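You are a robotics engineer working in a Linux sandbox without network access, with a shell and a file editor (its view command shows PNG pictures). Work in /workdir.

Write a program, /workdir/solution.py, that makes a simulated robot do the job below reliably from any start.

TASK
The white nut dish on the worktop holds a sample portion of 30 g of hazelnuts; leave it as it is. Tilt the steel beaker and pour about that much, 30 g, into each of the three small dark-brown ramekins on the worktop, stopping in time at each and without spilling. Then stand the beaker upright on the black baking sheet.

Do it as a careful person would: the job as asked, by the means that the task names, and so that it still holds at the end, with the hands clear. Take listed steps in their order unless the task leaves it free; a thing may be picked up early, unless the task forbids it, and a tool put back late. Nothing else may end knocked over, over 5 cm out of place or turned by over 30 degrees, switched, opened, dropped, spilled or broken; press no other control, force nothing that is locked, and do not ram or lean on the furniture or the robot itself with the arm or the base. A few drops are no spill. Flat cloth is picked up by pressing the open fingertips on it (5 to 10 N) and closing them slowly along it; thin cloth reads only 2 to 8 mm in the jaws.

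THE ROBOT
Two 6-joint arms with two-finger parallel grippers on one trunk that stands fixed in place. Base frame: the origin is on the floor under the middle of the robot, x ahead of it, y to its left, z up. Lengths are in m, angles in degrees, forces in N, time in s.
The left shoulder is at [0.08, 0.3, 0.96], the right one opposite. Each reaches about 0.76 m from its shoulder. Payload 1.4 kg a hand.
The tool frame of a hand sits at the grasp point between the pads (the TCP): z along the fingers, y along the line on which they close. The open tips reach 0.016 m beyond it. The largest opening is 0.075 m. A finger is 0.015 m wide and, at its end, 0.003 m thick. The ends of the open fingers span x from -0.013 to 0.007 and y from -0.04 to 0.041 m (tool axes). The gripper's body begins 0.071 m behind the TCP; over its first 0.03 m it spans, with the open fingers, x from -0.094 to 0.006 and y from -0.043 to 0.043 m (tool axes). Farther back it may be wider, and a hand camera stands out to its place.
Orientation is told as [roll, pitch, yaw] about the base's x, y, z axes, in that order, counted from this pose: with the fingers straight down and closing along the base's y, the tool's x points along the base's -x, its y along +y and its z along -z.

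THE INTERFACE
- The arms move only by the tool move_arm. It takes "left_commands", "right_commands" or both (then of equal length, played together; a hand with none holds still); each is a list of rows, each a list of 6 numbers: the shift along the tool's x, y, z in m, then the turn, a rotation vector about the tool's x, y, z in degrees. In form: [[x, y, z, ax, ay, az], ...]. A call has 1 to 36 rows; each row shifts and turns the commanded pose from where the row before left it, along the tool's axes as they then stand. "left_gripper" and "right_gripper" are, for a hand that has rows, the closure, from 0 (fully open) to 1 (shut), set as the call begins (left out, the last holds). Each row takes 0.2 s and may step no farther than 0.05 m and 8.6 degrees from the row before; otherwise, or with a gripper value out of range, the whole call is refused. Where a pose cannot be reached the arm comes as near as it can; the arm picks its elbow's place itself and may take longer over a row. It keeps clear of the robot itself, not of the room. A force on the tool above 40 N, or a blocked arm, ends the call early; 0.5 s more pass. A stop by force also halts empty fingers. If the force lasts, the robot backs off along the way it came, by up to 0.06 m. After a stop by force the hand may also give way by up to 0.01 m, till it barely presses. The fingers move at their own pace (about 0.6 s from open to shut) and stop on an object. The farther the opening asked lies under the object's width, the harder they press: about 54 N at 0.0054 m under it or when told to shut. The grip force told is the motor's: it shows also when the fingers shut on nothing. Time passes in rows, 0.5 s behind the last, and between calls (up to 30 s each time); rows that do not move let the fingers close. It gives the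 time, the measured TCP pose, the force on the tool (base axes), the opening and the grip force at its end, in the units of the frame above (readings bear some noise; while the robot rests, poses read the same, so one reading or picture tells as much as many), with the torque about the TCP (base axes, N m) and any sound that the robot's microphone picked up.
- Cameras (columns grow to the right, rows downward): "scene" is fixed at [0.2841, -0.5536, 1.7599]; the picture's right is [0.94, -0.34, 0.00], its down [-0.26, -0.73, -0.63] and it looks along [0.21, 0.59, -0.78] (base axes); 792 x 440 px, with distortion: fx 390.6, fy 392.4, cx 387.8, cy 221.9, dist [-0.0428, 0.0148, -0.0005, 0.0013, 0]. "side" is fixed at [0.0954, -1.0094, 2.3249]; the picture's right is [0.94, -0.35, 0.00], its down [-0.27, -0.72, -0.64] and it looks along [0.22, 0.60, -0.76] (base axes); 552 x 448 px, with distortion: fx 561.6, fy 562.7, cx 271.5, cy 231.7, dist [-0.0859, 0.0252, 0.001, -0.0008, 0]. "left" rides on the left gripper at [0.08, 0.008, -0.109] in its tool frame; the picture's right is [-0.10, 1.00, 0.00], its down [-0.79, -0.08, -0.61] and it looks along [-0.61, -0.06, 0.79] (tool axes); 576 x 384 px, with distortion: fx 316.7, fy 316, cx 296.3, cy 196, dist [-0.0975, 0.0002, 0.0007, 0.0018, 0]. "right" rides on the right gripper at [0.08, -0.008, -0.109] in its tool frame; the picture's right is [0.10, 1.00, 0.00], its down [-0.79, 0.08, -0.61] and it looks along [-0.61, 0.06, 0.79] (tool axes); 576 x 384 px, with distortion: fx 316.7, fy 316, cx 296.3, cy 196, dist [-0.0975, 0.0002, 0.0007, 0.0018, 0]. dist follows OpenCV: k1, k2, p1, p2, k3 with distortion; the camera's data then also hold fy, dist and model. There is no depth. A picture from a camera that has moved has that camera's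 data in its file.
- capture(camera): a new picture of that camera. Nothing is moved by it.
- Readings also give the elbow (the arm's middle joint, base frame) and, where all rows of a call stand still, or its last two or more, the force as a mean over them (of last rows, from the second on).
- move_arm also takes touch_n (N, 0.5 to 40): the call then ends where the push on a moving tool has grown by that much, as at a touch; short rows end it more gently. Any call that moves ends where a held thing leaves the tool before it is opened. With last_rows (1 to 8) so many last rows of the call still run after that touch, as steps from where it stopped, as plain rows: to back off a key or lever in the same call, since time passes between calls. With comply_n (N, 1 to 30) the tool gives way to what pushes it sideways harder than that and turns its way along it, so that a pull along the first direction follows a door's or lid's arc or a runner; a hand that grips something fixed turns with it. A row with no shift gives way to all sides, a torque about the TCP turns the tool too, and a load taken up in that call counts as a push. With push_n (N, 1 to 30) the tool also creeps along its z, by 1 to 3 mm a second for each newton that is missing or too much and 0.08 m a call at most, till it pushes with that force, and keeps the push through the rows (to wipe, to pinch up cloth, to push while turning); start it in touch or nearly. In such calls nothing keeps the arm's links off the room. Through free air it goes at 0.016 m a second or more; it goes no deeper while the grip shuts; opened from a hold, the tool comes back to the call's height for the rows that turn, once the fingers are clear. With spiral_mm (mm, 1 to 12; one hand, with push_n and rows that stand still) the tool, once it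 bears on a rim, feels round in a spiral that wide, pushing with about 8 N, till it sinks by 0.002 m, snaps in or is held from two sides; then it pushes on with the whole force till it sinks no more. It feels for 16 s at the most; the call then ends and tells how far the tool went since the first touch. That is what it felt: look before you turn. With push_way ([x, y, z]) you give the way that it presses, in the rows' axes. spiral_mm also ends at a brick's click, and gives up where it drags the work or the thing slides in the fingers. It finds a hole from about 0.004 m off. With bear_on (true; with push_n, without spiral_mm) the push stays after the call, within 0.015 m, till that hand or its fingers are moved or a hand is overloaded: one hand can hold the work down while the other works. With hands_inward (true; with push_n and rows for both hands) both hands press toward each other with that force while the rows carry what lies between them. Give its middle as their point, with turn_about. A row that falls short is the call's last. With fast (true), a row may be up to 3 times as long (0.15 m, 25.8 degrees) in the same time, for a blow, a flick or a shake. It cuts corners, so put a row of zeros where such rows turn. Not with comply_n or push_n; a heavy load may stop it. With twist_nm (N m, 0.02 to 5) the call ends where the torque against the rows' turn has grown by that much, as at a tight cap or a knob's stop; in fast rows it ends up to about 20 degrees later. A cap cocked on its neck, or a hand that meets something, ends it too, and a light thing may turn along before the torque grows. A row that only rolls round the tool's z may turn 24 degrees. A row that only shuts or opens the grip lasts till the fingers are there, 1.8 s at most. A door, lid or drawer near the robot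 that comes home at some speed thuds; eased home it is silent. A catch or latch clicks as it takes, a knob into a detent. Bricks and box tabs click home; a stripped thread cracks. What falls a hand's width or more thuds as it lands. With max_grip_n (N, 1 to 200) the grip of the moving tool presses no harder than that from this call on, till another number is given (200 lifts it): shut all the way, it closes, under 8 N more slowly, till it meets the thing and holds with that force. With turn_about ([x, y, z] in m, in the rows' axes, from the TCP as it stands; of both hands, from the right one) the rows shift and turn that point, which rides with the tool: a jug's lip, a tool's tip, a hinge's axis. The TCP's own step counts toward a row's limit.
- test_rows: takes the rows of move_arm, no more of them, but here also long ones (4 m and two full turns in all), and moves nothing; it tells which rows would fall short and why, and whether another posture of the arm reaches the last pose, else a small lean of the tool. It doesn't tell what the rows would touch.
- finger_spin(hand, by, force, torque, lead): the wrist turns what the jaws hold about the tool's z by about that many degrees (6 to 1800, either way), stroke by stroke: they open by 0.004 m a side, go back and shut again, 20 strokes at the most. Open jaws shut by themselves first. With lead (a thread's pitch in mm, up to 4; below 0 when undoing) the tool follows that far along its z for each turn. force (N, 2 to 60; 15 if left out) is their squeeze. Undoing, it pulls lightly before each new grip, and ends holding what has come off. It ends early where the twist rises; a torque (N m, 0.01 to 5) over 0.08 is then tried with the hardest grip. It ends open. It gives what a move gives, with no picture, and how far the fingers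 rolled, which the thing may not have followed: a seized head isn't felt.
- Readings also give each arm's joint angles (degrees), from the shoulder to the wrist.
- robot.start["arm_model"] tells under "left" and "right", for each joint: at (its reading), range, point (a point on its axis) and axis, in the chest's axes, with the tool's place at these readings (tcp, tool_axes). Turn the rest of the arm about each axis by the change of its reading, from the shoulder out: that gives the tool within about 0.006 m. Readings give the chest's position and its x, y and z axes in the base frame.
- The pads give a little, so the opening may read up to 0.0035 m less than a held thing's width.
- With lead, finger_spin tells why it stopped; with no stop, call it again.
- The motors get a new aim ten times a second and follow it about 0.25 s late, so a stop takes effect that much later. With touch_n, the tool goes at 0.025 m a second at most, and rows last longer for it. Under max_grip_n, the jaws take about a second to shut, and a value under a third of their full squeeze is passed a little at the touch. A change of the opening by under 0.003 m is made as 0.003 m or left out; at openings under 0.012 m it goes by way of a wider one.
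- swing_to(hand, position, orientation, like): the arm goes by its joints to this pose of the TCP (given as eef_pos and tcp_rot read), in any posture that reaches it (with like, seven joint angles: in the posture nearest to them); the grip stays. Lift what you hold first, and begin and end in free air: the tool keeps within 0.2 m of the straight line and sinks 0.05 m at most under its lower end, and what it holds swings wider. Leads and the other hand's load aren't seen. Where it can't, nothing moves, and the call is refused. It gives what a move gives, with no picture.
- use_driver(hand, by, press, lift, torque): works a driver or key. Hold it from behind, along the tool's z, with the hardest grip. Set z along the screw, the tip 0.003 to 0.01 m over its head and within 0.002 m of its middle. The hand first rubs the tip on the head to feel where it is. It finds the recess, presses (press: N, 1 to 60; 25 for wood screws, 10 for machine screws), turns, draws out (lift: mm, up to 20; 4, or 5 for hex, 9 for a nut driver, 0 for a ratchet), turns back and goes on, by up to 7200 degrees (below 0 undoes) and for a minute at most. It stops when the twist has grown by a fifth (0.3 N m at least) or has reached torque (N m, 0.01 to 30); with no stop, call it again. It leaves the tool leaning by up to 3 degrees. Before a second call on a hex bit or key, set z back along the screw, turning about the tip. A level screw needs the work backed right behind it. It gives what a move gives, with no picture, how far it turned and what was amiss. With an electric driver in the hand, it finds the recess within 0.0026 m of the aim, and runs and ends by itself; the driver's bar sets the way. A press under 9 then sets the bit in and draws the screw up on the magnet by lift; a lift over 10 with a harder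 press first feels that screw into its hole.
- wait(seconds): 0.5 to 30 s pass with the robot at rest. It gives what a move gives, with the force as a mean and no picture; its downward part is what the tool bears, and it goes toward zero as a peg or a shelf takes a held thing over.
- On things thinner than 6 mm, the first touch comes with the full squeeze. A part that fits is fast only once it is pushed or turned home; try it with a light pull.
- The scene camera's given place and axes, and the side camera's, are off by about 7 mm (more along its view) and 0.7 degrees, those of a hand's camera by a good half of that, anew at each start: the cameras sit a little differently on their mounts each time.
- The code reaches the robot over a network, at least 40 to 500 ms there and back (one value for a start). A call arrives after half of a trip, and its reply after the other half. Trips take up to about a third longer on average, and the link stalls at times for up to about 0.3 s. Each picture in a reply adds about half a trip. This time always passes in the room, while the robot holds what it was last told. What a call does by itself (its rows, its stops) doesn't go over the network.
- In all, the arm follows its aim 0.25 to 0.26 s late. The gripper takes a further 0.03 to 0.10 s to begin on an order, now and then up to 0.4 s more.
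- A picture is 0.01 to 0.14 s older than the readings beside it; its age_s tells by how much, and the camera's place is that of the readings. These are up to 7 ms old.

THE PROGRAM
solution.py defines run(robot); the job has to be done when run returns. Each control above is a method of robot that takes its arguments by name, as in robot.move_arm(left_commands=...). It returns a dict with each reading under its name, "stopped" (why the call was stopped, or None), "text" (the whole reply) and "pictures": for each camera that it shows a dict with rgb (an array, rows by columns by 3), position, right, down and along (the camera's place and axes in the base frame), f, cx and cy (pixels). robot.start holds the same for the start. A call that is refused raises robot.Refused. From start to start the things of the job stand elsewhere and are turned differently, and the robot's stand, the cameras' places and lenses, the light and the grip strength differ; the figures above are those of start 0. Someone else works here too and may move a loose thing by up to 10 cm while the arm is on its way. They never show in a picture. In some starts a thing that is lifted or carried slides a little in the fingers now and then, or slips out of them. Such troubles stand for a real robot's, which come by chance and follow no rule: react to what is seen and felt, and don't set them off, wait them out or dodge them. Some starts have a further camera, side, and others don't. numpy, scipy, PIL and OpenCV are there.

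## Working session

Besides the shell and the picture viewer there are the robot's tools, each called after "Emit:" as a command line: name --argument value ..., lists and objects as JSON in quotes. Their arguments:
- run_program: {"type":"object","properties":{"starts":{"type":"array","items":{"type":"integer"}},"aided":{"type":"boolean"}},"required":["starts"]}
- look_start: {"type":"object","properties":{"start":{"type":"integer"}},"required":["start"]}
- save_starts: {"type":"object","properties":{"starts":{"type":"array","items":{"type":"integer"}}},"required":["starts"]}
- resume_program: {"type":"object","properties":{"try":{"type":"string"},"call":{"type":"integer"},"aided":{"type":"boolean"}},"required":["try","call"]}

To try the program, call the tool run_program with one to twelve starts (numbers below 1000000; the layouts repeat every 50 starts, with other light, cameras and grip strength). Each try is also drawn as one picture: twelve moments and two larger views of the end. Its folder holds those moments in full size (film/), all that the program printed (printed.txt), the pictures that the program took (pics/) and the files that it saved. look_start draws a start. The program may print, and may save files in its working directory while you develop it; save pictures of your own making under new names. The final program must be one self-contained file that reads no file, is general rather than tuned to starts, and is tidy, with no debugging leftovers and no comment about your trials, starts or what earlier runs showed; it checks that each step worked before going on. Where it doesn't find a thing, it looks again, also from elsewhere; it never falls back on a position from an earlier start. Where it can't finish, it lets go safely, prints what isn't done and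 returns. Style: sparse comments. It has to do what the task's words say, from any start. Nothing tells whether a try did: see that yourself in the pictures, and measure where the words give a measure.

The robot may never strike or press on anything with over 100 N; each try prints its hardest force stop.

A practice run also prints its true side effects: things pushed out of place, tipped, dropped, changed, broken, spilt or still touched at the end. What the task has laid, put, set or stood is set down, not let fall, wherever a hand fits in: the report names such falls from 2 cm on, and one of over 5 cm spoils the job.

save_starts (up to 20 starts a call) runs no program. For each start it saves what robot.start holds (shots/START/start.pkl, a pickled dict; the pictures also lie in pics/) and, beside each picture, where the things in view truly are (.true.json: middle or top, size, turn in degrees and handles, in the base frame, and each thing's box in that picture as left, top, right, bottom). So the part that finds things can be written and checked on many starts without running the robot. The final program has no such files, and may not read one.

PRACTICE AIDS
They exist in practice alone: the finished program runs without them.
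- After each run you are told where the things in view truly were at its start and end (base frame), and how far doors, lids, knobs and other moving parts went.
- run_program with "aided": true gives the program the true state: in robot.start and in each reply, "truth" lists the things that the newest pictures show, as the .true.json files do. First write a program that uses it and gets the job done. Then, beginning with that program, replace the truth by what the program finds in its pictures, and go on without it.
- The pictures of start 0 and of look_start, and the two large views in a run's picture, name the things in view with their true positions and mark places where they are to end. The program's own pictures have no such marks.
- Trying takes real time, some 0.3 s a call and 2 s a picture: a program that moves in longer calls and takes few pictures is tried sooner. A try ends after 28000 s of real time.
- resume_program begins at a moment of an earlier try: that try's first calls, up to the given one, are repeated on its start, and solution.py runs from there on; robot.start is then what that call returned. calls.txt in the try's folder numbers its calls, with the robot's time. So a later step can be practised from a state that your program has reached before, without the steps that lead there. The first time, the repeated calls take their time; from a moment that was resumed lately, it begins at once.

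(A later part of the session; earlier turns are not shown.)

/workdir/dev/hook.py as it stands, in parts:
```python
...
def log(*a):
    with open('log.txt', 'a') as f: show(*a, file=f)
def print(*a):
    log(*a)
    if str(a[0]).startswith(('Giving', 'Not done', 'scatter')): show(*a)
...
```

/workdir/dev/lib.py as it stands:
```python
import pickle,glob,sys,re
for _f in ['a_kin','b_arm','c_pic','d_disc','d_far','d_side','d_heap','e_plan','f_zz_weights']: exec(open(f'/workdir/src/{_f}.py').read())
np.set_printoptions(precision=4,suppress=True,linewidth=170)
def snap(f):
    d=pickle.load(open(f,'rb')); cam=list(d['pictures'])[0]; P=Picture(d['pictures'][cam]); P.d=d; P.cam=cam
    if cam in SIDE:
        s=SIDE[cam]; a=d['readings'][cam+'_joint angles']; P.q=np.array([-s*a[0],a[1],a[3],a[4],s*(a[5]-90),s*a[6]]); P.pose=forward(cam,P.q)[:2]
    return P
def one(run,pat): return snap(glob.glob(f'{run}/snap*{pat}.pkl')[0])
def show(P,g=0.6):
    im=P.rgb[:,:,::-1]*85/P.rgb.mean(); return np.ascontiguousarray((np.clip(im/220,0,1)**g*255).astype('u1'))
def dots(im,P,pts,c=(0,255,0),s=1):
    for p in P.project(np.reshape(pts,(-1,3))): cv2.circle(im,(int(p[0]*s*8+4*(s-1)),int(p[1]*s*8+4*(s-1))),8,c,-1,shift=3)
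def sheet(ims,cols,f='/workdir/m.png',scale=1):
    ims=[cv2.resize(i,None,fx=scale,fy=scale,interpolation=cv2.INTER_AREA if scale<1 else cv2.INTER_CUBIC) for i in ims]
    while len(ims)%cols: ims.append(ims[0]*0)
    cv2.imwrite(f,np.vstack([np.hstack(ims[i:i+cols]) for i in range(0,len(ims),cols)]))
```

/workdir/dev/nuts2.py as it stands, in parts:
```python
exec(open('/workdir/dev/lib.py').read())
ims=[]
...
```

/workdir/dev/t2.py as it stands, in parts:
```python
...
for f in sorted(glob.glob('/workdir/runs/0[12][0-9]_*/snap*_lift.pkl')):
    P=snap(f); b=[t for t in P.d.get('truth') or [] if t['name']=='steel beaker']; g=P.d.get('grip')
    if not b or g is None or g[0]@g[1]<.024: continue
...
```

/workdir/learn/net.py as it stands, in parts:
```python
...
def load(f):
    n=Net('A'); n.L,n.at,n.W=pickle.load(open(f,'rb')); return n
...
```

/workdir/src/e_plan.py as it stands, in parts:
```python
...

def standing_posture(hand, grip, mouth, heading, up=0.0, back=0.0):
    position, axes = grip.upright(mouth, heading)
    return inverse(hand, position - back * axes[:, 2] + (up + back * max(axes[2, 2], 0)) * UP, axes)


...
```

View /workdir/m.png

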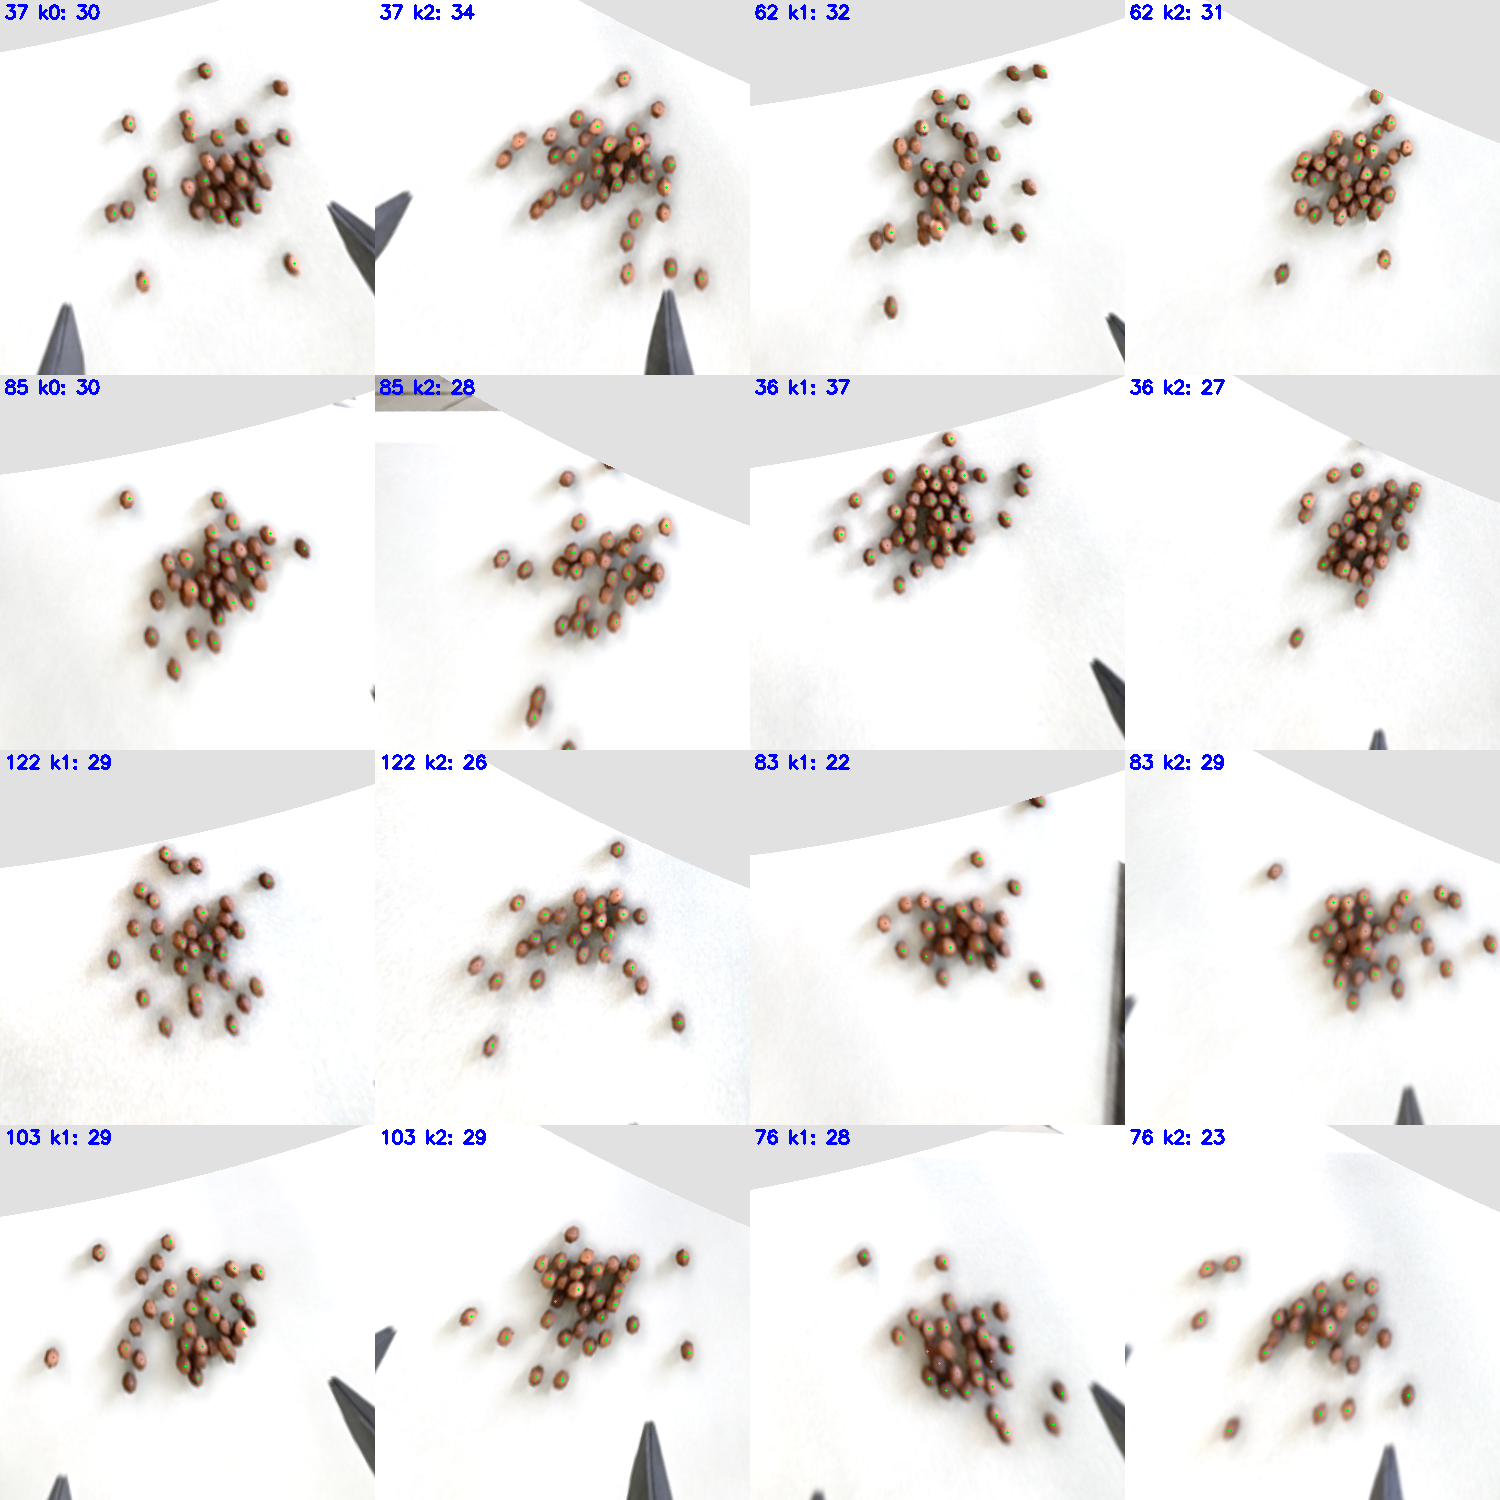

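```bash
cd /workdir; grep "^far" runs/035_start69/log.txt | head -4; ls runs/035_start69 | grep snap | head -14 | tr '\n' ' '; grep -n -B3 -A4 "not seen standing" runs/034_start121/log.txt runs/034_start129/log.txt | cut -c1-200; cat > /tmp/v.py <<'E'
exec(open('/workdir/dev/lib.py').read())
ims=[]
for f in sorted(glob.glob('/workdir/runs/035_start69/snap*'))[2:12]:
    P=snap(f); b=[t for t in P.d.get('truth',[]) if t['name']=='steel beaker']; print(f[-28:],P.d['call'],b and (b[0]['centre'],b[0]['tilt']))
    if 'put' in f or 'standing' in f or 'beaker' in f:
        i=show(P); cv2.putText(i,f[-24:],(4,18),0,.6,(255,0,0),2); ims.append(cv2.resize(i,(480,320)))
sheet(ims[:6],3)
E
python /tmp/v.py; sed -n 18,32p runs/035_start69/calls.txt | cut -c1-200
```

```text
far c4 [[521,14],[624,245],[655,98]] [713,-115] [655,-330]
far c30 [[522,14],[624,245],[655,97]] [589,-140] [655,-330]
far c77 [[521,14],[624,245],[653,99]] [536,-136] [655,-330]
far c133 [[521,14],[624,244],[653,99]] [536,-139] [655,-330]
snap_001_scene_far.pkl snap_002_side_far.pkl snap_003_right_beaker.pkl snap_004_right_standing.pkl snap_005_right_lift.pkl snap_006_right_0_first.pkl snap_007_right_put.pkl snap_008_right_standing.pkl snap_009_scene_far.pkl snap_010_side_far.pkl snap_011_left_beaker.pkl snap_012_left_standing.pkl snap_013_left_lift.pkl snap_014_left_2_first.pkl runs/034_start121/log.txt-5-far c31 [[615,-14],[605,247],[653,128]] [551,-115] [545,-345]
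runs/034_start121/log.txt-6-grasp left c42 [563,-124,1046] [-6,7,-4] stretch -0.30 rise -0.003 o65.5 d54 a-0 sw0 oh7
runs/034_start121/log.txt-7-lift c44 load 0.27 o66.1 d46 a-7 sw3 oh-8
runs/034_start121/log.txt:8:Looking again: the beaker is not seen standing where it was put.
runs/034_start121/log.txt-9-far c57 [[617,-7],[605,247],[648,122]] [537,-122] [545,-345]
runs/034_start121/log.txt-10-grasp left c69 [549,-129,1046] [-6,6,-4] stretch -0.30 rise -0.003 o61.9 d51 a-1 sw-0 oh4
runs/034_start121/log.txt-11-lift c71 load 0.31 o61.9 d50 a-3 sw-2 oh4
runs/034_start121/log.txt-12-fill 0 l c98 :0 83:0 85:0 87:0 89:3 4 91:3 92.9:6 5 94.8:11 94.3:15 93.7:16 94.9:18 o59.2 d79 a3 sw7 oh17 (15, 23)
--
runs/034_start129/log.txt-25-far c148 [[553,132],[562,-68],[676,52]] [593,-193] [610,-400]
runs/034_start129/log.txt-26-grasp left c157 [593,-191,1033] [-10,2,-6] stretch 0.15 rise -0.018 o62.9 d36 a5 sw-0 oh1
runs/034_start129/log.txt-27-lift c159 load 0.50 o65.7 d42 a-2 sw1 oh-1
runs/034_start129/log.txt:28:Looking again: the beaker is not seen standing where it was put.
runs/034_start129/log.txt-29-far c172 [[553,132],[562,-68],[676,52]] [572,-204] [610,-400]
runs/034_start129/log.txt-30-grasp left c184 [570,-205,1031] [-8,2,-2] stretch 0.05 rise -0.017 o62.9 d39 a4 sw0 oh1
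runs/034_start129/log.txt-31-lift c186 load 0.40 o62.9 d41 a4 sw-4 oh6
runs/034_start129/log.txt-32-fill 2 l c227 :1 83:0 85:1 87:2 89:7 8 90.7:12 90.3:16 89.6:23 87.7:26 86.8:25 87.6:27 88.4:27 89.2:29 o62.0 d49 a3 sw-3 oh11 (15, 23)
69/snap_003_right_beaker.pkl 7 ([0.713, -0.112, 0.983], 0)
/snap_004_right_standing.pkl 10 ([0.713, -0.112, 0.983], 0)
rt69/snap_005_right_lift.pkl 15 ([0.717, -0.114, 0.993], 11)
9/snap_006_right_0_first.pkl 17 ([0.613, -0.041, 1.055], 60)
art69/snap_007_right_put.pkl 20 ([0.548, -0.147, 1.002], 18)
/snap_008_right_standing.pkl 26 ([0.588, -0.136, 0.983], 0)
art69/snap_009_scene_far.pkl 29 ([0.588, -0.136, 0.983], 0)
tart69/snap_010_side_far.pkl 30 ([0.588, -0.136, 0.983], 0)
t69/snap_011_left_beaker.pkl 33 ([0.588, -0.136, 0.983], 0)
9/snap_012_left_standing.pkl 36 ([0.588, -0.136, 0.983], 0)
18 33.9 s move_arm
19 36.7 s move_arm
20 37.0 s capture
21 39.6 s move_arm
22 41.6 s move_arm
23 42.9 s move_arm
24 44.2 s move_arm
25 45.9 s move_arm
26 46.1 s capture
27 49.7 s move_arm
28 52.5 s move_arm
29 52.8 s capture
30 53.2 s capture
31 56.1 s move_arm
32 60.1 s move_arm
```

View /workdir/m.png

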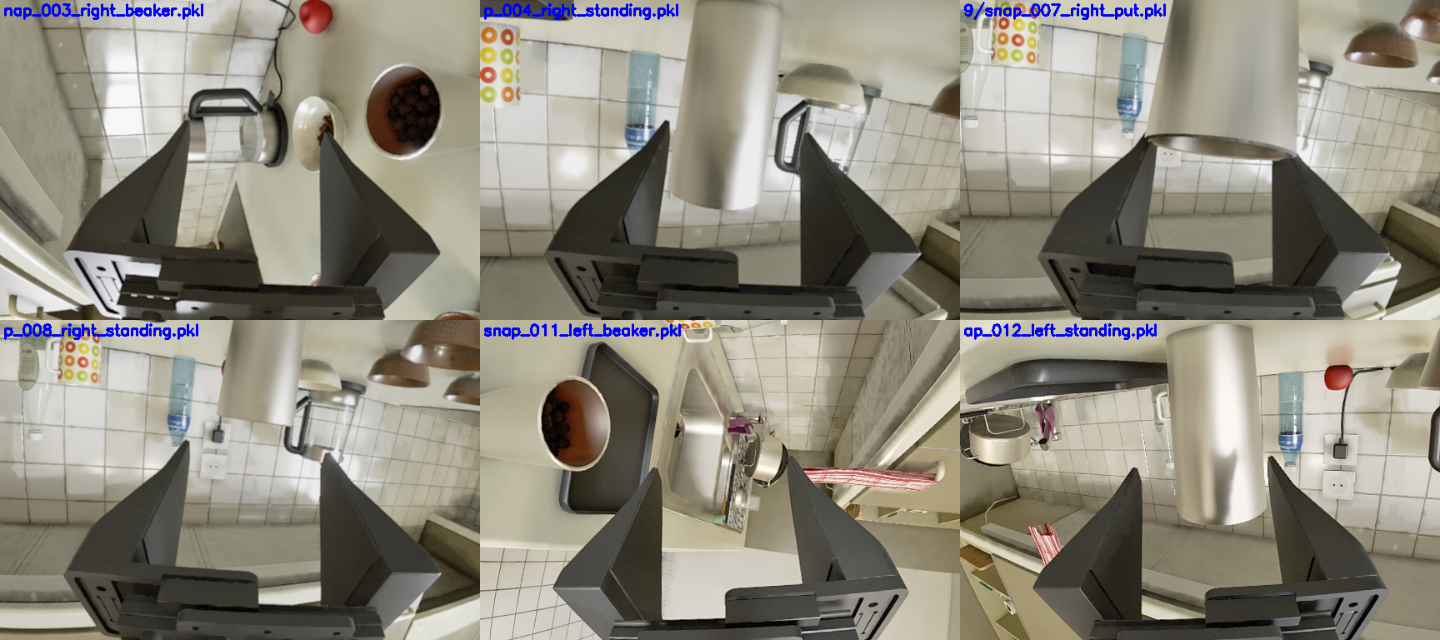

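```bash
cd /workdir; cat > /tmp/v.py <<'E'
exec(open('/workdir/dev/lib.py').read())
ims=[];cases=[];ok=[]
for d in sorted(glob.glob('/workdir/runs/03[3-5]*')+glob.glob('/workdir/runs/029*')+glob.glob('/workdir/runs/03[01]*')):
    try: L=open(d+'/log.txt').read().split('\n')
    except: continue
    for a,b in zip(L,L[1:]):
        if not(a.startswith('grasp') and b.startswith('lift')): continue
        call=int(re.search(r' c(\d+)',b)[1]); o0,o1=[float(re.search(r' o([\d.]+)',x)[1]) for x in (a,b)]; d0=int(re.search(r' d(-?\d+)',a)[1])
        for f in sorted(glob.glob(d+'/snap*lift*')):
            D=pickle.load(open(f,'rb'))
            if abs(D['call']-call)<=2: break
        else: continue
        t=[t for t in D.get('truth',[]) if t['name']=='steel beaker']
        if not t: continue
        up=1000*(t[0]['centre'][2]-.983)
        if up<55 or o1-o0>.6:
            print(d[-12:],call,'up %.0f tilt %s'%(up,t[0]['tilt']),'o %.1f d%d ->'%(o0,d0),b[b.index('load'):]); cases.append((f,o0,d0))
            i=show(snap(f)); cv2.putText(i,'%s c%d %s'%(d[-12:],call,b[b.index(' o'):]),(4,24),0,.75,(255,0,0),2); ims.append(cv2.resize(i[:300,60:516],(300,197),interpolation=cv2.INTER_AREA))
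        else: ok.append((f,o0,d0,o1-o0,up))
print(len(ok),np.percentile([o[3] for o in ok],[0,5,50,95,100]),np.percentile([o[4] for o in ok],[0,5,50,95,100])); pickle.dump((cases,ok),open('/workdir/dev/rimcases.pkl','wb'))
sheet(ims,5)
E
python /tmp/v.py; cat learn/c.log | tail -3
```

```text
/029_start22 217 up 47 tilt 1 o 67.5 d53 -> load 0.21 o69.7 d17 sw-0 oh-14
s/029_start9 18 up 23 tilt 2 o 63.4 d53 -> load 0.30 o65.9 d9 sw-6 oh-21
s/030_start4 22 up 53 tilt 5 o 66.1 d57 -> load 0.27 o66.1 d59 sw-4 oh17
/031_start54 170 up 42 tilt 14 o 61.6 d52 -> load 0.24 o65.1 d20 sw-20 oh1
033_start104 117 up 28 tilt 7 o 62.1 d56 -> load 0.44 o64.8 d25 sw5 oh-13
033_start106 338 up 28 tilt 7 o 62.6 d51 -> load 0.23 o66.1 d3 sw5 oh-32
s/033_start3 73 up 41 tilt 0 o 62.6 d54 -> load 0.28 o65.5 d13 sw-1 oh-24
034_start104 120 up 20 tilt 7 o 63.7 d52 -> load 0.25 o65.9 d2 a6 sw2 oh-25
034_start106 134 up 38 tilt 6 o 62.7 d51 -> load 0.20 o66.0 d38 a-5 sw2 oh-11
034_start121 18 up 53 tilt 2 o 67.5 d37 -> load 0.18 o67.5 d33 a0 sw-0 oh-2
034_start121 44 up 21 tilt 4 o 65.5 d54 -> load 0.27 o66.1 d46 a-7 sw3 oh-8
034_start129 136 up 15 tilt 5 o 62.6 d51 -> load 0.28 o64.8 d17 a0 sw-6 oh-17
034_start129 159 up 18 tilt 15 o 62.9 d36 -> load 0.50 o65.7 d42 a-2 sw1 oh-1
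034_start129 186 up 54 tilt 2 o 62.9 d39 -> load 0.40 o62.9 d41 a4 sw-4 oh6
034_start129 310 up 45 tilt 1 o 63.5 d52 -> load 0.21 o65.7 d8 a-2 sw1 oh-29
/034_start86 18 up 27 tilt 16 o 62.6 d52 -> load 0.39 o65.3 d17 a3 sw-15 oh-11
/034_start86 136 up 34 tilt 3 o 61.9 d52 -> load 0.35 o65.6 d16 a1 sw-0 oh-19
035_start117 74 up 31 tilt 1 o 61.9 d51 -> load 0.31 o65.3 d17 a6 sw-6 oh-12
035_start117 154 up 45 tilt 10 o 62.3 d54 -> load 0.22 o65.2 d17 a-8 sw3 oh-29
/035_start39 85 up 31 tilt 2 o 67.3 d54 -> load 0.34 o69.5 d14 a-3 sw-5 oh-23
/035_start69 15 up 10 tilt 11 o 63.3 d54 -> load 0.34 o66.0 d54 a0 sw-0 oh8
162 [-2.6  -0.59  0.    0.    0.3 ] [58.   62.05 76.   85.   88.  ]
35000 2094 synth 25-39: bias -0.02 sd 2.97 | <8: 0.81
40000 2392 synth 25-39: bias -0.10 sd 2.79 | <8: 0.74
45000 2650 synth 25-39: bias -0.21 sd 2.75 | <8: 0.65
```

View /workdir/m.png

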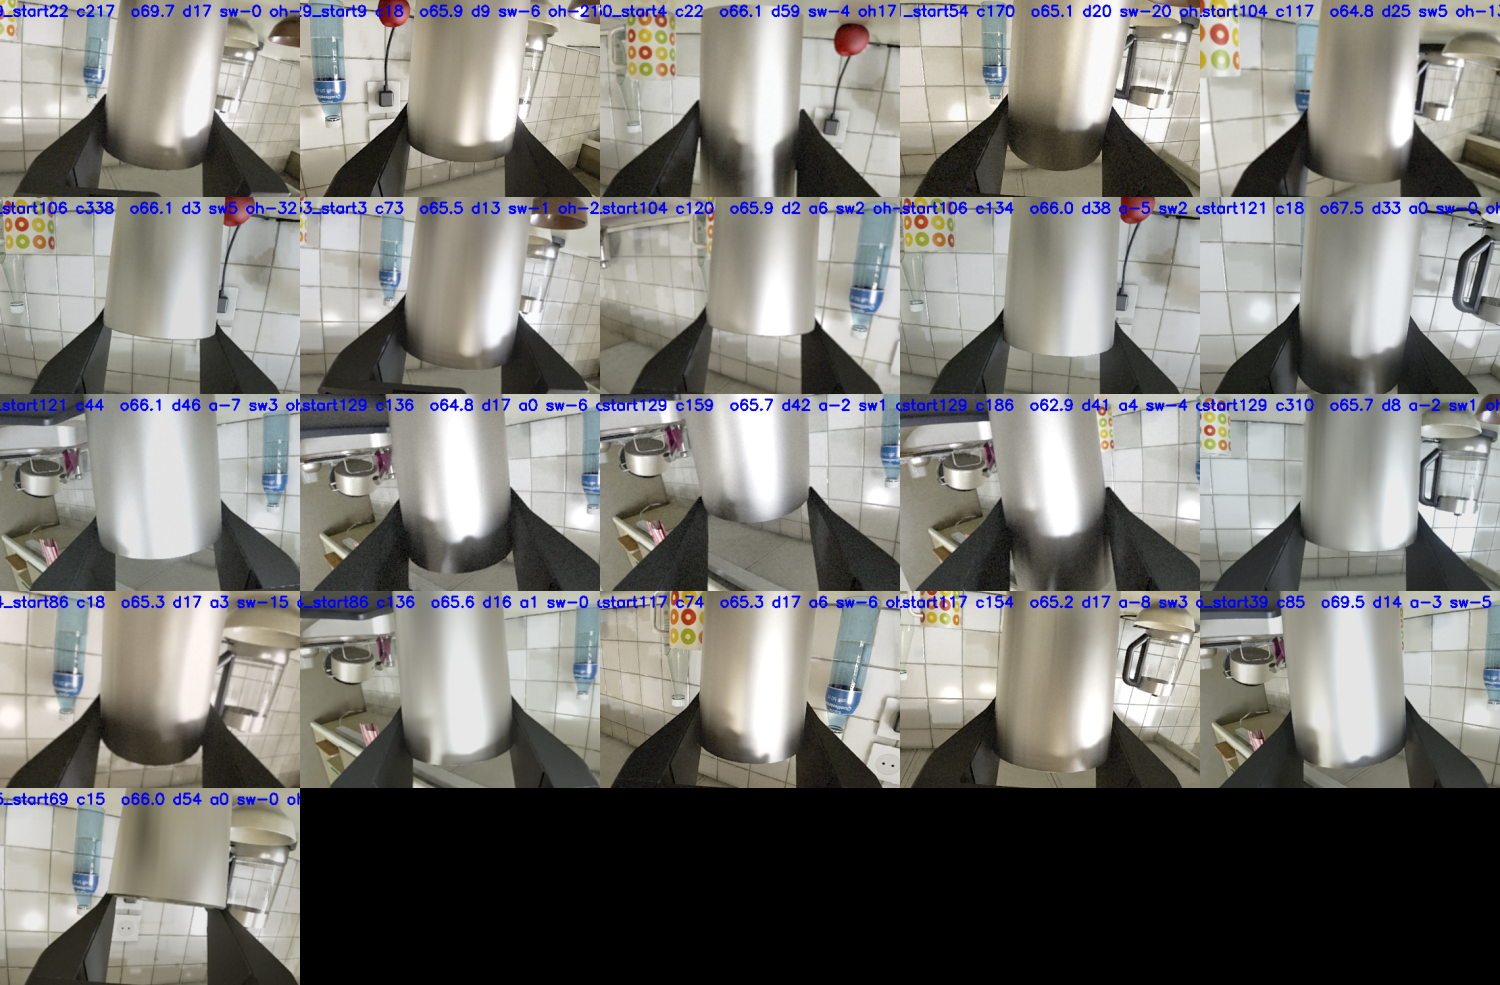

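```bash
cd /workdir; tail -5 learn/c.log; wc -l src/*.py; cat src/f_hand.py
```

```text
25000 1426 synth 25-39: bias -1.91 sd 2.87 | <8: 0.77
30000 1786 synth 25-39: bias 0.60 sd 2.93 | <8: 0.90
35000 2094 synth 25-39: bias -0.02 sd 2.97 | <8: 0.81
40000 2392 synth 25-39: bias -0.10 sd 2.79 | <8: 0.74
45000 2650 synth 25-39: bias -0.21 sd 2.75 | <8: 0.65
  134 src/a_kin.py
   97 src/b_arm.py
   34 src/c_pic.py
   87 src/d_disc.py
   93 src/d_far.py
   32 src/d_heap.py
   63 src/d_side.py
  212 src/e_plan.py
  291 src/f_hand.py
  243 src/f_job.py
  264 src/f_zz_weights.py
 1550 total


# Skills of one hand. Its places are as its own camera and joint readings have them.

STANDING_SPREAD = np.array([0.007, 0.007, 0.008, 0.02, 0.03])
HELD_SPREAD = np.array([0.005, 0.002, 0.007, 0.09, 0.035])


def plain_opening(depth):
    """The opening that the jaws read at this depth, unless the beaker sits cocked between them."""
    return 2 * beaker_radius(depth) - 0.0026


class Hand(Arm):
    def __init__(self, robot, hand):
        super().__init__(robot, hand)
        self.grip, self.gripper, self.tips_aside, self.rise, self.misses = None, None, 0.0, 0.0, 0
        self.empty_views = [Picture(robot.start['pictures'][hand])]
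        self.parked, self.aside = False, np.array([SIDE[hand], 0, 0, 0, 0, 0])

    def leave(self):
        if self.parked:
            self.parked = False
            self.go(READY)

    def park(self):
        if self.grip:
            self.go(READY + 30 * self.aside)
        elif not self.parked:
            self.go(READY, PARKED + 15 * self.aside, closure=0.0)
            self.parked = True

    def back_off(self):
        """Opens the fingers and takes them away, upward first so that they cannot hook the beaker's rim."""
        self.follow([self.q] * 3, closure=0.0)
        position, axes, _ = forward(self.hand, self.q)
        self.go(*[inverse(self.hand, position - back * axes[:, 2] + up * UP, axes)
                  for back, up in ((0.01, 0.045), (0.09, 0.09))], stride=0.025)

    def recover(self):
        """Gets free after a stop or a slip, and out of the cameras' way."""
        self.take(self.robot.wait(seconds=0.5))
        if self.grip and not self.holds:
            self.grip, self.load, self.adrift = None, 0.0, True
            self.restart()
        if self.adrift and not self.grip:
            self.back_off()
        if self.adrift:
            self.anchor()
        if self.grip:
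            position, axes, _ = forward(self.hand, self.q)
            self.go(inverse(self.hand, position + 0.05 * UP, axes))
        self.park()

    def look_down(self, place, away):
        """A picture of the worktop around a place, without what the fingers and the held beaker cover."""
        self.leave()
        self.go(looking_posture(self.hand, self.grip, place, away))
        picture = self.see_held() if self.grip else self.picture()
        position, axes = self.pose
        height, width = picture.rgb.shape[:2]
        tips = picture.project(position + np.array([[0.01, -0.05, 0.022], [0.01, 0.05, 0.022]]) @ axes.T)
        shapes = [np.vstack([tips, [(x, y * height) for x in (0, width) for y in (0.85, 1)]])]
        if self.grip:
            left, right = outline(picture.eye, position + axes @ self.grip.mouth, axes @ self.grip.axis)[:2]
            shapes.append(picture.project(np.vstack([left + 0.1 * (left - right), right + 0.1 * (right - left)])))
        mask = np.zeros((height, width), np.uint8)
        for shape in shapes:
            cv2.fillConvexPoly(mask, cv2.convexHull(shape.astype(np.int32)), 1)
        picture.rgb[mask > 0] = np.nan
        return picture

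    def see_beaker(self, place):
        self.leave()
        mouth = at_height(place, TOP + BEAKER_HEIGHT + self.rise)
        for shift in ([0, 0, 0], [-0.04, 0, 0.03], [0, -0.05 * SIDE[self.hand], 0.03]):
            aim = mouth + shift
            for _ in range(3):
                self.go(beaker_viewpoint(self.hand, aim), closure=0.0)
                picture = self.picture()
                rim = find_rim(picture, at_height(aim, mouth[2]), BEAKER_MOUTH - 0.002,
                               lambda rim: body_score(picture, rim.place) > 0.25)
                if rim is None:
                    break
                self.empty_views[1:] = [picture]
                if distance(rim.place, aim) < 0.035:
                    return rim.place
                aim = at_height(rim.place, aim[2])
        raise Trouble('the beaker is not where it was seen')

    def see_standing(self, mouth, between=False):
        """The mouth of the beaker that stands just beyond the open fingers, or between them; or None."""
        picture, (position, axes) = self.picture(), self.pose
        if not between:
            self.gripper = gripper_mask(self.empty_views + [picture])
            self.tips_aside = fingertip_offset(picture, self.gripper, position, axes)
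        aside, best, most = self.tips_aside * axes[:, 1], None, 0.63
        for higher in np.array([0, -1, 1]) * (0.015 if between else 0.025):
            seen, _, score = fit_beaker(picture, mouth + aside + higher * UP, UP, STANDING_SPREAD, self.gripper)
            if score > most + 0.05:
                best, most = seen - aside, score
            if most > 0.8:
                break
        return best

    def edge_up(self, mouth, heading, stretch):
        """Brings the fingers round the rim of a far beaker in steps, with a look after each: a long arm strays."""
        steps_left, most, ahead = 2, MOST_STRETCH, turn(2, heading)[:, 0]
        for _ in range(10):
            back = 0.022 * steps_left
            grip = reaching_grip(self.hand, mouth + (0.004 - back) * ahead, heading, stretch, most)
            self.go(standing_posture(self.hand, grip, mouth, heading, back=back), stride=0.02)
            self.settle(0.002, 2)
            if self.miss()[2] < -0.007 and grip.pitch < 1:  # the camera rests on the worktop
                most, self.trim = grip.stretch - 0.15, np.zeros(6)
            seen = self.see_standing(mouth, between=True)
            if seen is None:
                steps_left = min(steps_left + 1, 3)
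                continue
            mouth = seen
            short, aside, low = (grip.upright(mouth, heading)[0] - self.pose[0]) @ turn(2, heading)
            if abs(aside) < 0.003 + 0.001 * steps_left and low > -0.006 - 0.2 * back:
                if not steps_left and short < 0.008:
                    return mouth, grip
                steps_left = max(steps_left - 1, 0)
        self.back_off()
        raise Trouble('the fingers did not get round the beaker')

    def grasp(self, mouth, heading, grip):
        """Closes the fingers on the standing beaker and returns where its mouth is."""
        def before(back, up=0.0):
            return standing_posture(self.hand, grip, mouth, heading, up, back)

        first = grip = Grip(min(grip.stretch, RIM_STRETCH))
        self.go(before(0.09, 0.085), before(0.08, 0.03))
        self.go(before(STANDOFF), stride=0.015)
        self.settle()
        mouth = self.see_standing(mouth)
        if mouth is None:
            self.back_off()
            raise Trouble('the beaker is not in front of the fingers')
        grip = reaching_grip(self.hand, mouth, heading, first.stretch)
        if grip.stretch > FIRM_STRETCH:
            mouth, grip = self.edge_up(mouth, heading, first.stretch)
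        else:
            self.go(before(STANDOFF - 0.01))
            self.settle(0.0015)
            self.go(before(0), stride=0.02)
            self.settle(0.004, 2)
        self.rise = mouth[2] - TOP - BEAKER_HEIGHT
        position, axes = self.pose
        self.follow([self.q] * 4, closure=1.0, max_grip_n=20 if grip.stretch >= RIM_STRETCH else 200)
        if not self.holds:
            self.back_off()
            raise Trouble('the fingers did not close on the beaker')
        grip.mouth, grip.axis = axes.T @ (mouth - position) * [1, 0, 1], unit(axes.T @ UP * [1, 0, 1])
        self.grip, self.load, grip.opening = grip, 0.27, self.opening
        return mouth

    def lift(self, mouth, heading):
        self.go(standing_posture(self.hand, self.grip, mouth, heading, 0.08), stride=0.015)
        self.weigh()
        self.see_held()

    @property
    def holds(self):
        return 0.052 < self.opening < 0.073

    def holds_well(self, slack=1.0):
        """Whether the beaker has slid and swung in the fingers by less than this share of what a pour allows."""
        grip, deepest = self.grip, DEEP_GRIP + 0.023 * slack
        return (grip.misfits < 2 and 0.02 < grip.depth < deepest and self.opening > plain_opening(deepest) - 0.0005
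                and grip.ahead < 0.006 + 0.008 * slack and -14 * slack < grip.swing < 20 * slack)

    def see_held(self):
        """A picture, by which the grip is corrected where the beaker has slid in the fingers."""
        if not self.holds:
            raise Trouble('the beaker has slipped out')
        picture, grip = self.picture(), self.grip
        position, axes = self.pose

        def fit(mouth, spread):
            mouth, axis, score = fit_beaker(picture, position + axes @ mouth, axes @ grip.axis, spread, self.gripper)
            return axes.T @ (mouth - position), unit(axes.T @ axis * [1, 0, 1]), score

        narrowing = max(min(grip.opening, plain_opening(grip.depth)) - self.opening, 0)
        slid = narrowing * BEAKER_HEIGHT / (BEAKER_MOUTH - BEAKER_FOOT) / 2
        grip.mouth, grip.opening = grip.mouth + slid * grip.axis, min(grip.opening, self.opening)
        mouth, axis, score = fit(grip.mouth, HELD_SPREAD * (1.5 if slid > 0.004 else 1))
        if self.opening > plain_opening(0.041) and score < 0.9:
            by_the_rim = fit(0.008 * grip.axis, HELD_SPREAD * [1, 1, 1, 2, 1])
            if by_the_rim[2] > max(score + 0.05, 0.75):
                grip.mouth, grip.axis, _ = mouth, axis, score = by_the_rim
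        grip.misfits = 0 if score > 0.6 else grip.misfits + 1
        if score > 0.55:
            grip.mouth, grip.axis = 0.3 * grip.mouth + 0.7 * mouth, unit(0.3 * grip.axis + 0.7 * axis)
        return picture

    def set_down(self, mouth, heading):
        """Lowers the beaker till it is borne, eases off and opens the fingers; returns where its mouth then is."""
        def above(height):
            return standing_posture(self.hand, self.grip, mouth, heading, height)

        self.weigh(0.5)
        for depth in (0.012, 0.027, 0.042, 0.057):
            self.go(above(-depth), stride=0.008)
            if -self.miss()[2] > 0.009:
                break
        floor = -depth - self.miss()[2]
        self.load = 0.1
        self.go(above(floor - 0.002))
        self.load = 0.0
        self.follow([self.q] * 3, closure=0.0)
        self.grip = None
        return mouth + floor * UP

    def draw(self, mouth, spot, heading):
        """Moves the beaker, held by its rim, to a nearer spot just above the worktop."""
        self.go(standing_posture(self.hand, self.grip, mouth, heading, 0.02), stride=0.012)
        self.weigh()
        self.go(standing_posture(self.hand, self.grip, spot, heading, 0.018), stride=0.015)
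        self.set_down(spot, heading)
        self.back_off()

    def put(self, mouth, heading, hover=0.08):
        """Stands the beaker under this place of its mouth, lets go and returns where the mouth is then seen."""
        self.go(standing_posture(self.hand, self.grip, mouth, heading, hover), stride=min(hover, 0.042))
        self.see_held()
        self.go(standing_posture(self.hand, self.grip, mouth, heading, 0.03), stride=0.02)
        mouth = self.set_down(mouth, heading)
        position, axes, _ = forward(self.hand, self.q)
        self.go(inverse(self.hand, position - STANDOFF * axes[:, 2], axes), stride=0.02)
        mouth = self.see_standing(mouth)
        self.go(inverse(self.hand, position - 0.08 * axes[:, 2] + 0.1 * UP, axes), stride=0.03)
        if mouth is None:
            raise Trouble('the beaker is not seen standing where it was put')
        return mouth

    def see_sheet(self, place):
        """The sheet near a place, or None."""
        for away in (0.38, 0.44):
            middle = at_height(place, TOP + self.rise)
            score, sheet = find_sheet(self.look_down(middle, away), middle, 0.14)
            if score > 0.4:
                if distance(sheet.middle, place) < 0.04 or away > 0.4:
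                    return sheet
                place = sheet.middle
        return None

    def see_ramekin(self, place, arrived=False):
        """The rim of the ramekin near a place, seen whole and from the usual side."""
        for shift in ([0, 0, 0], [-0.04, 0, 0.02], [0, -0.05 * SIDE[self.hand], 0.02], [0.04, 0.04 * SIDE[self.hand], 0]):
            aim = place + shift
            for _ in range(3):
                if not arrived:
                    self.go(ramekin_viewpoint(self.hand, self.grip, aim))
                self.weigh(0.4)
                rim = find_rim(self.see_held(), aim, RAMEKIN_RADIUS)
                if rim is None:
                    arrived = False
                    break
                if np.linalg.norm(rim.place - aim) < 0.014 and rim.quality > 0.7:
                    return rim
                aim, arrived = rim.place, False
        raise Trouble('a ramekin is not where it was seen')

    def shake(self, rim, stance, tilt, rims):
        """Tips the beaker to this tilt, jogs it once along itself, tips it back and returns to look."""
        def at(back, ahead=0.0):
            posture = pouring_posture(self.hand, self.grip, rim + 0.0004 * back * UP, stance, tilt - back, ahead)
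            return clear_of(self.hand, self.grip, posture, rims)

        last = np.clip(tilt - LOOKING_TILT, 15, 20)
        rows = self.way(at(14)) + [at(7), at(2), at(0), at(0, STROKE), at(0), at(8), at(14), at(14), at(14), at(last)]
        viewpoint = ramekin_viewpoint(self.hand, self.grip, rim)
        rows += self.steps(rows[-1], viewpoint, 0.032)
        self.follow(rows[:-1] + [rows[-2] + share * (viewpoint - rows[-2]) for share in (0.6, 0.9, 1)], fast=True)

    def tip_back(self):
        """Raises the lip, so that no nut drops off it on the way."""
        self.go(self.q + [0, 0, 0, 0, 0, 20 * SIDE[self.hand]])

    def portion(self, rim):
        """The grams in the ramekin, from more pictures where it is near a portion."""
        guesses = [grams_in(rim)]
        while len(guesses) < 3 and abs(np.mean(guesses) - ENOUGH) < 4 / len(guesses):
            again = find_rim(self.picture(), rim.place, RAMEKIN_RADIUS)
            if again is None or again.quality < 0.7 or np.linalg.norm(again.place - rim.place) > 0.01:
                break
            guesses.append(grams_in(again))
        return np.mean(guesses)
```

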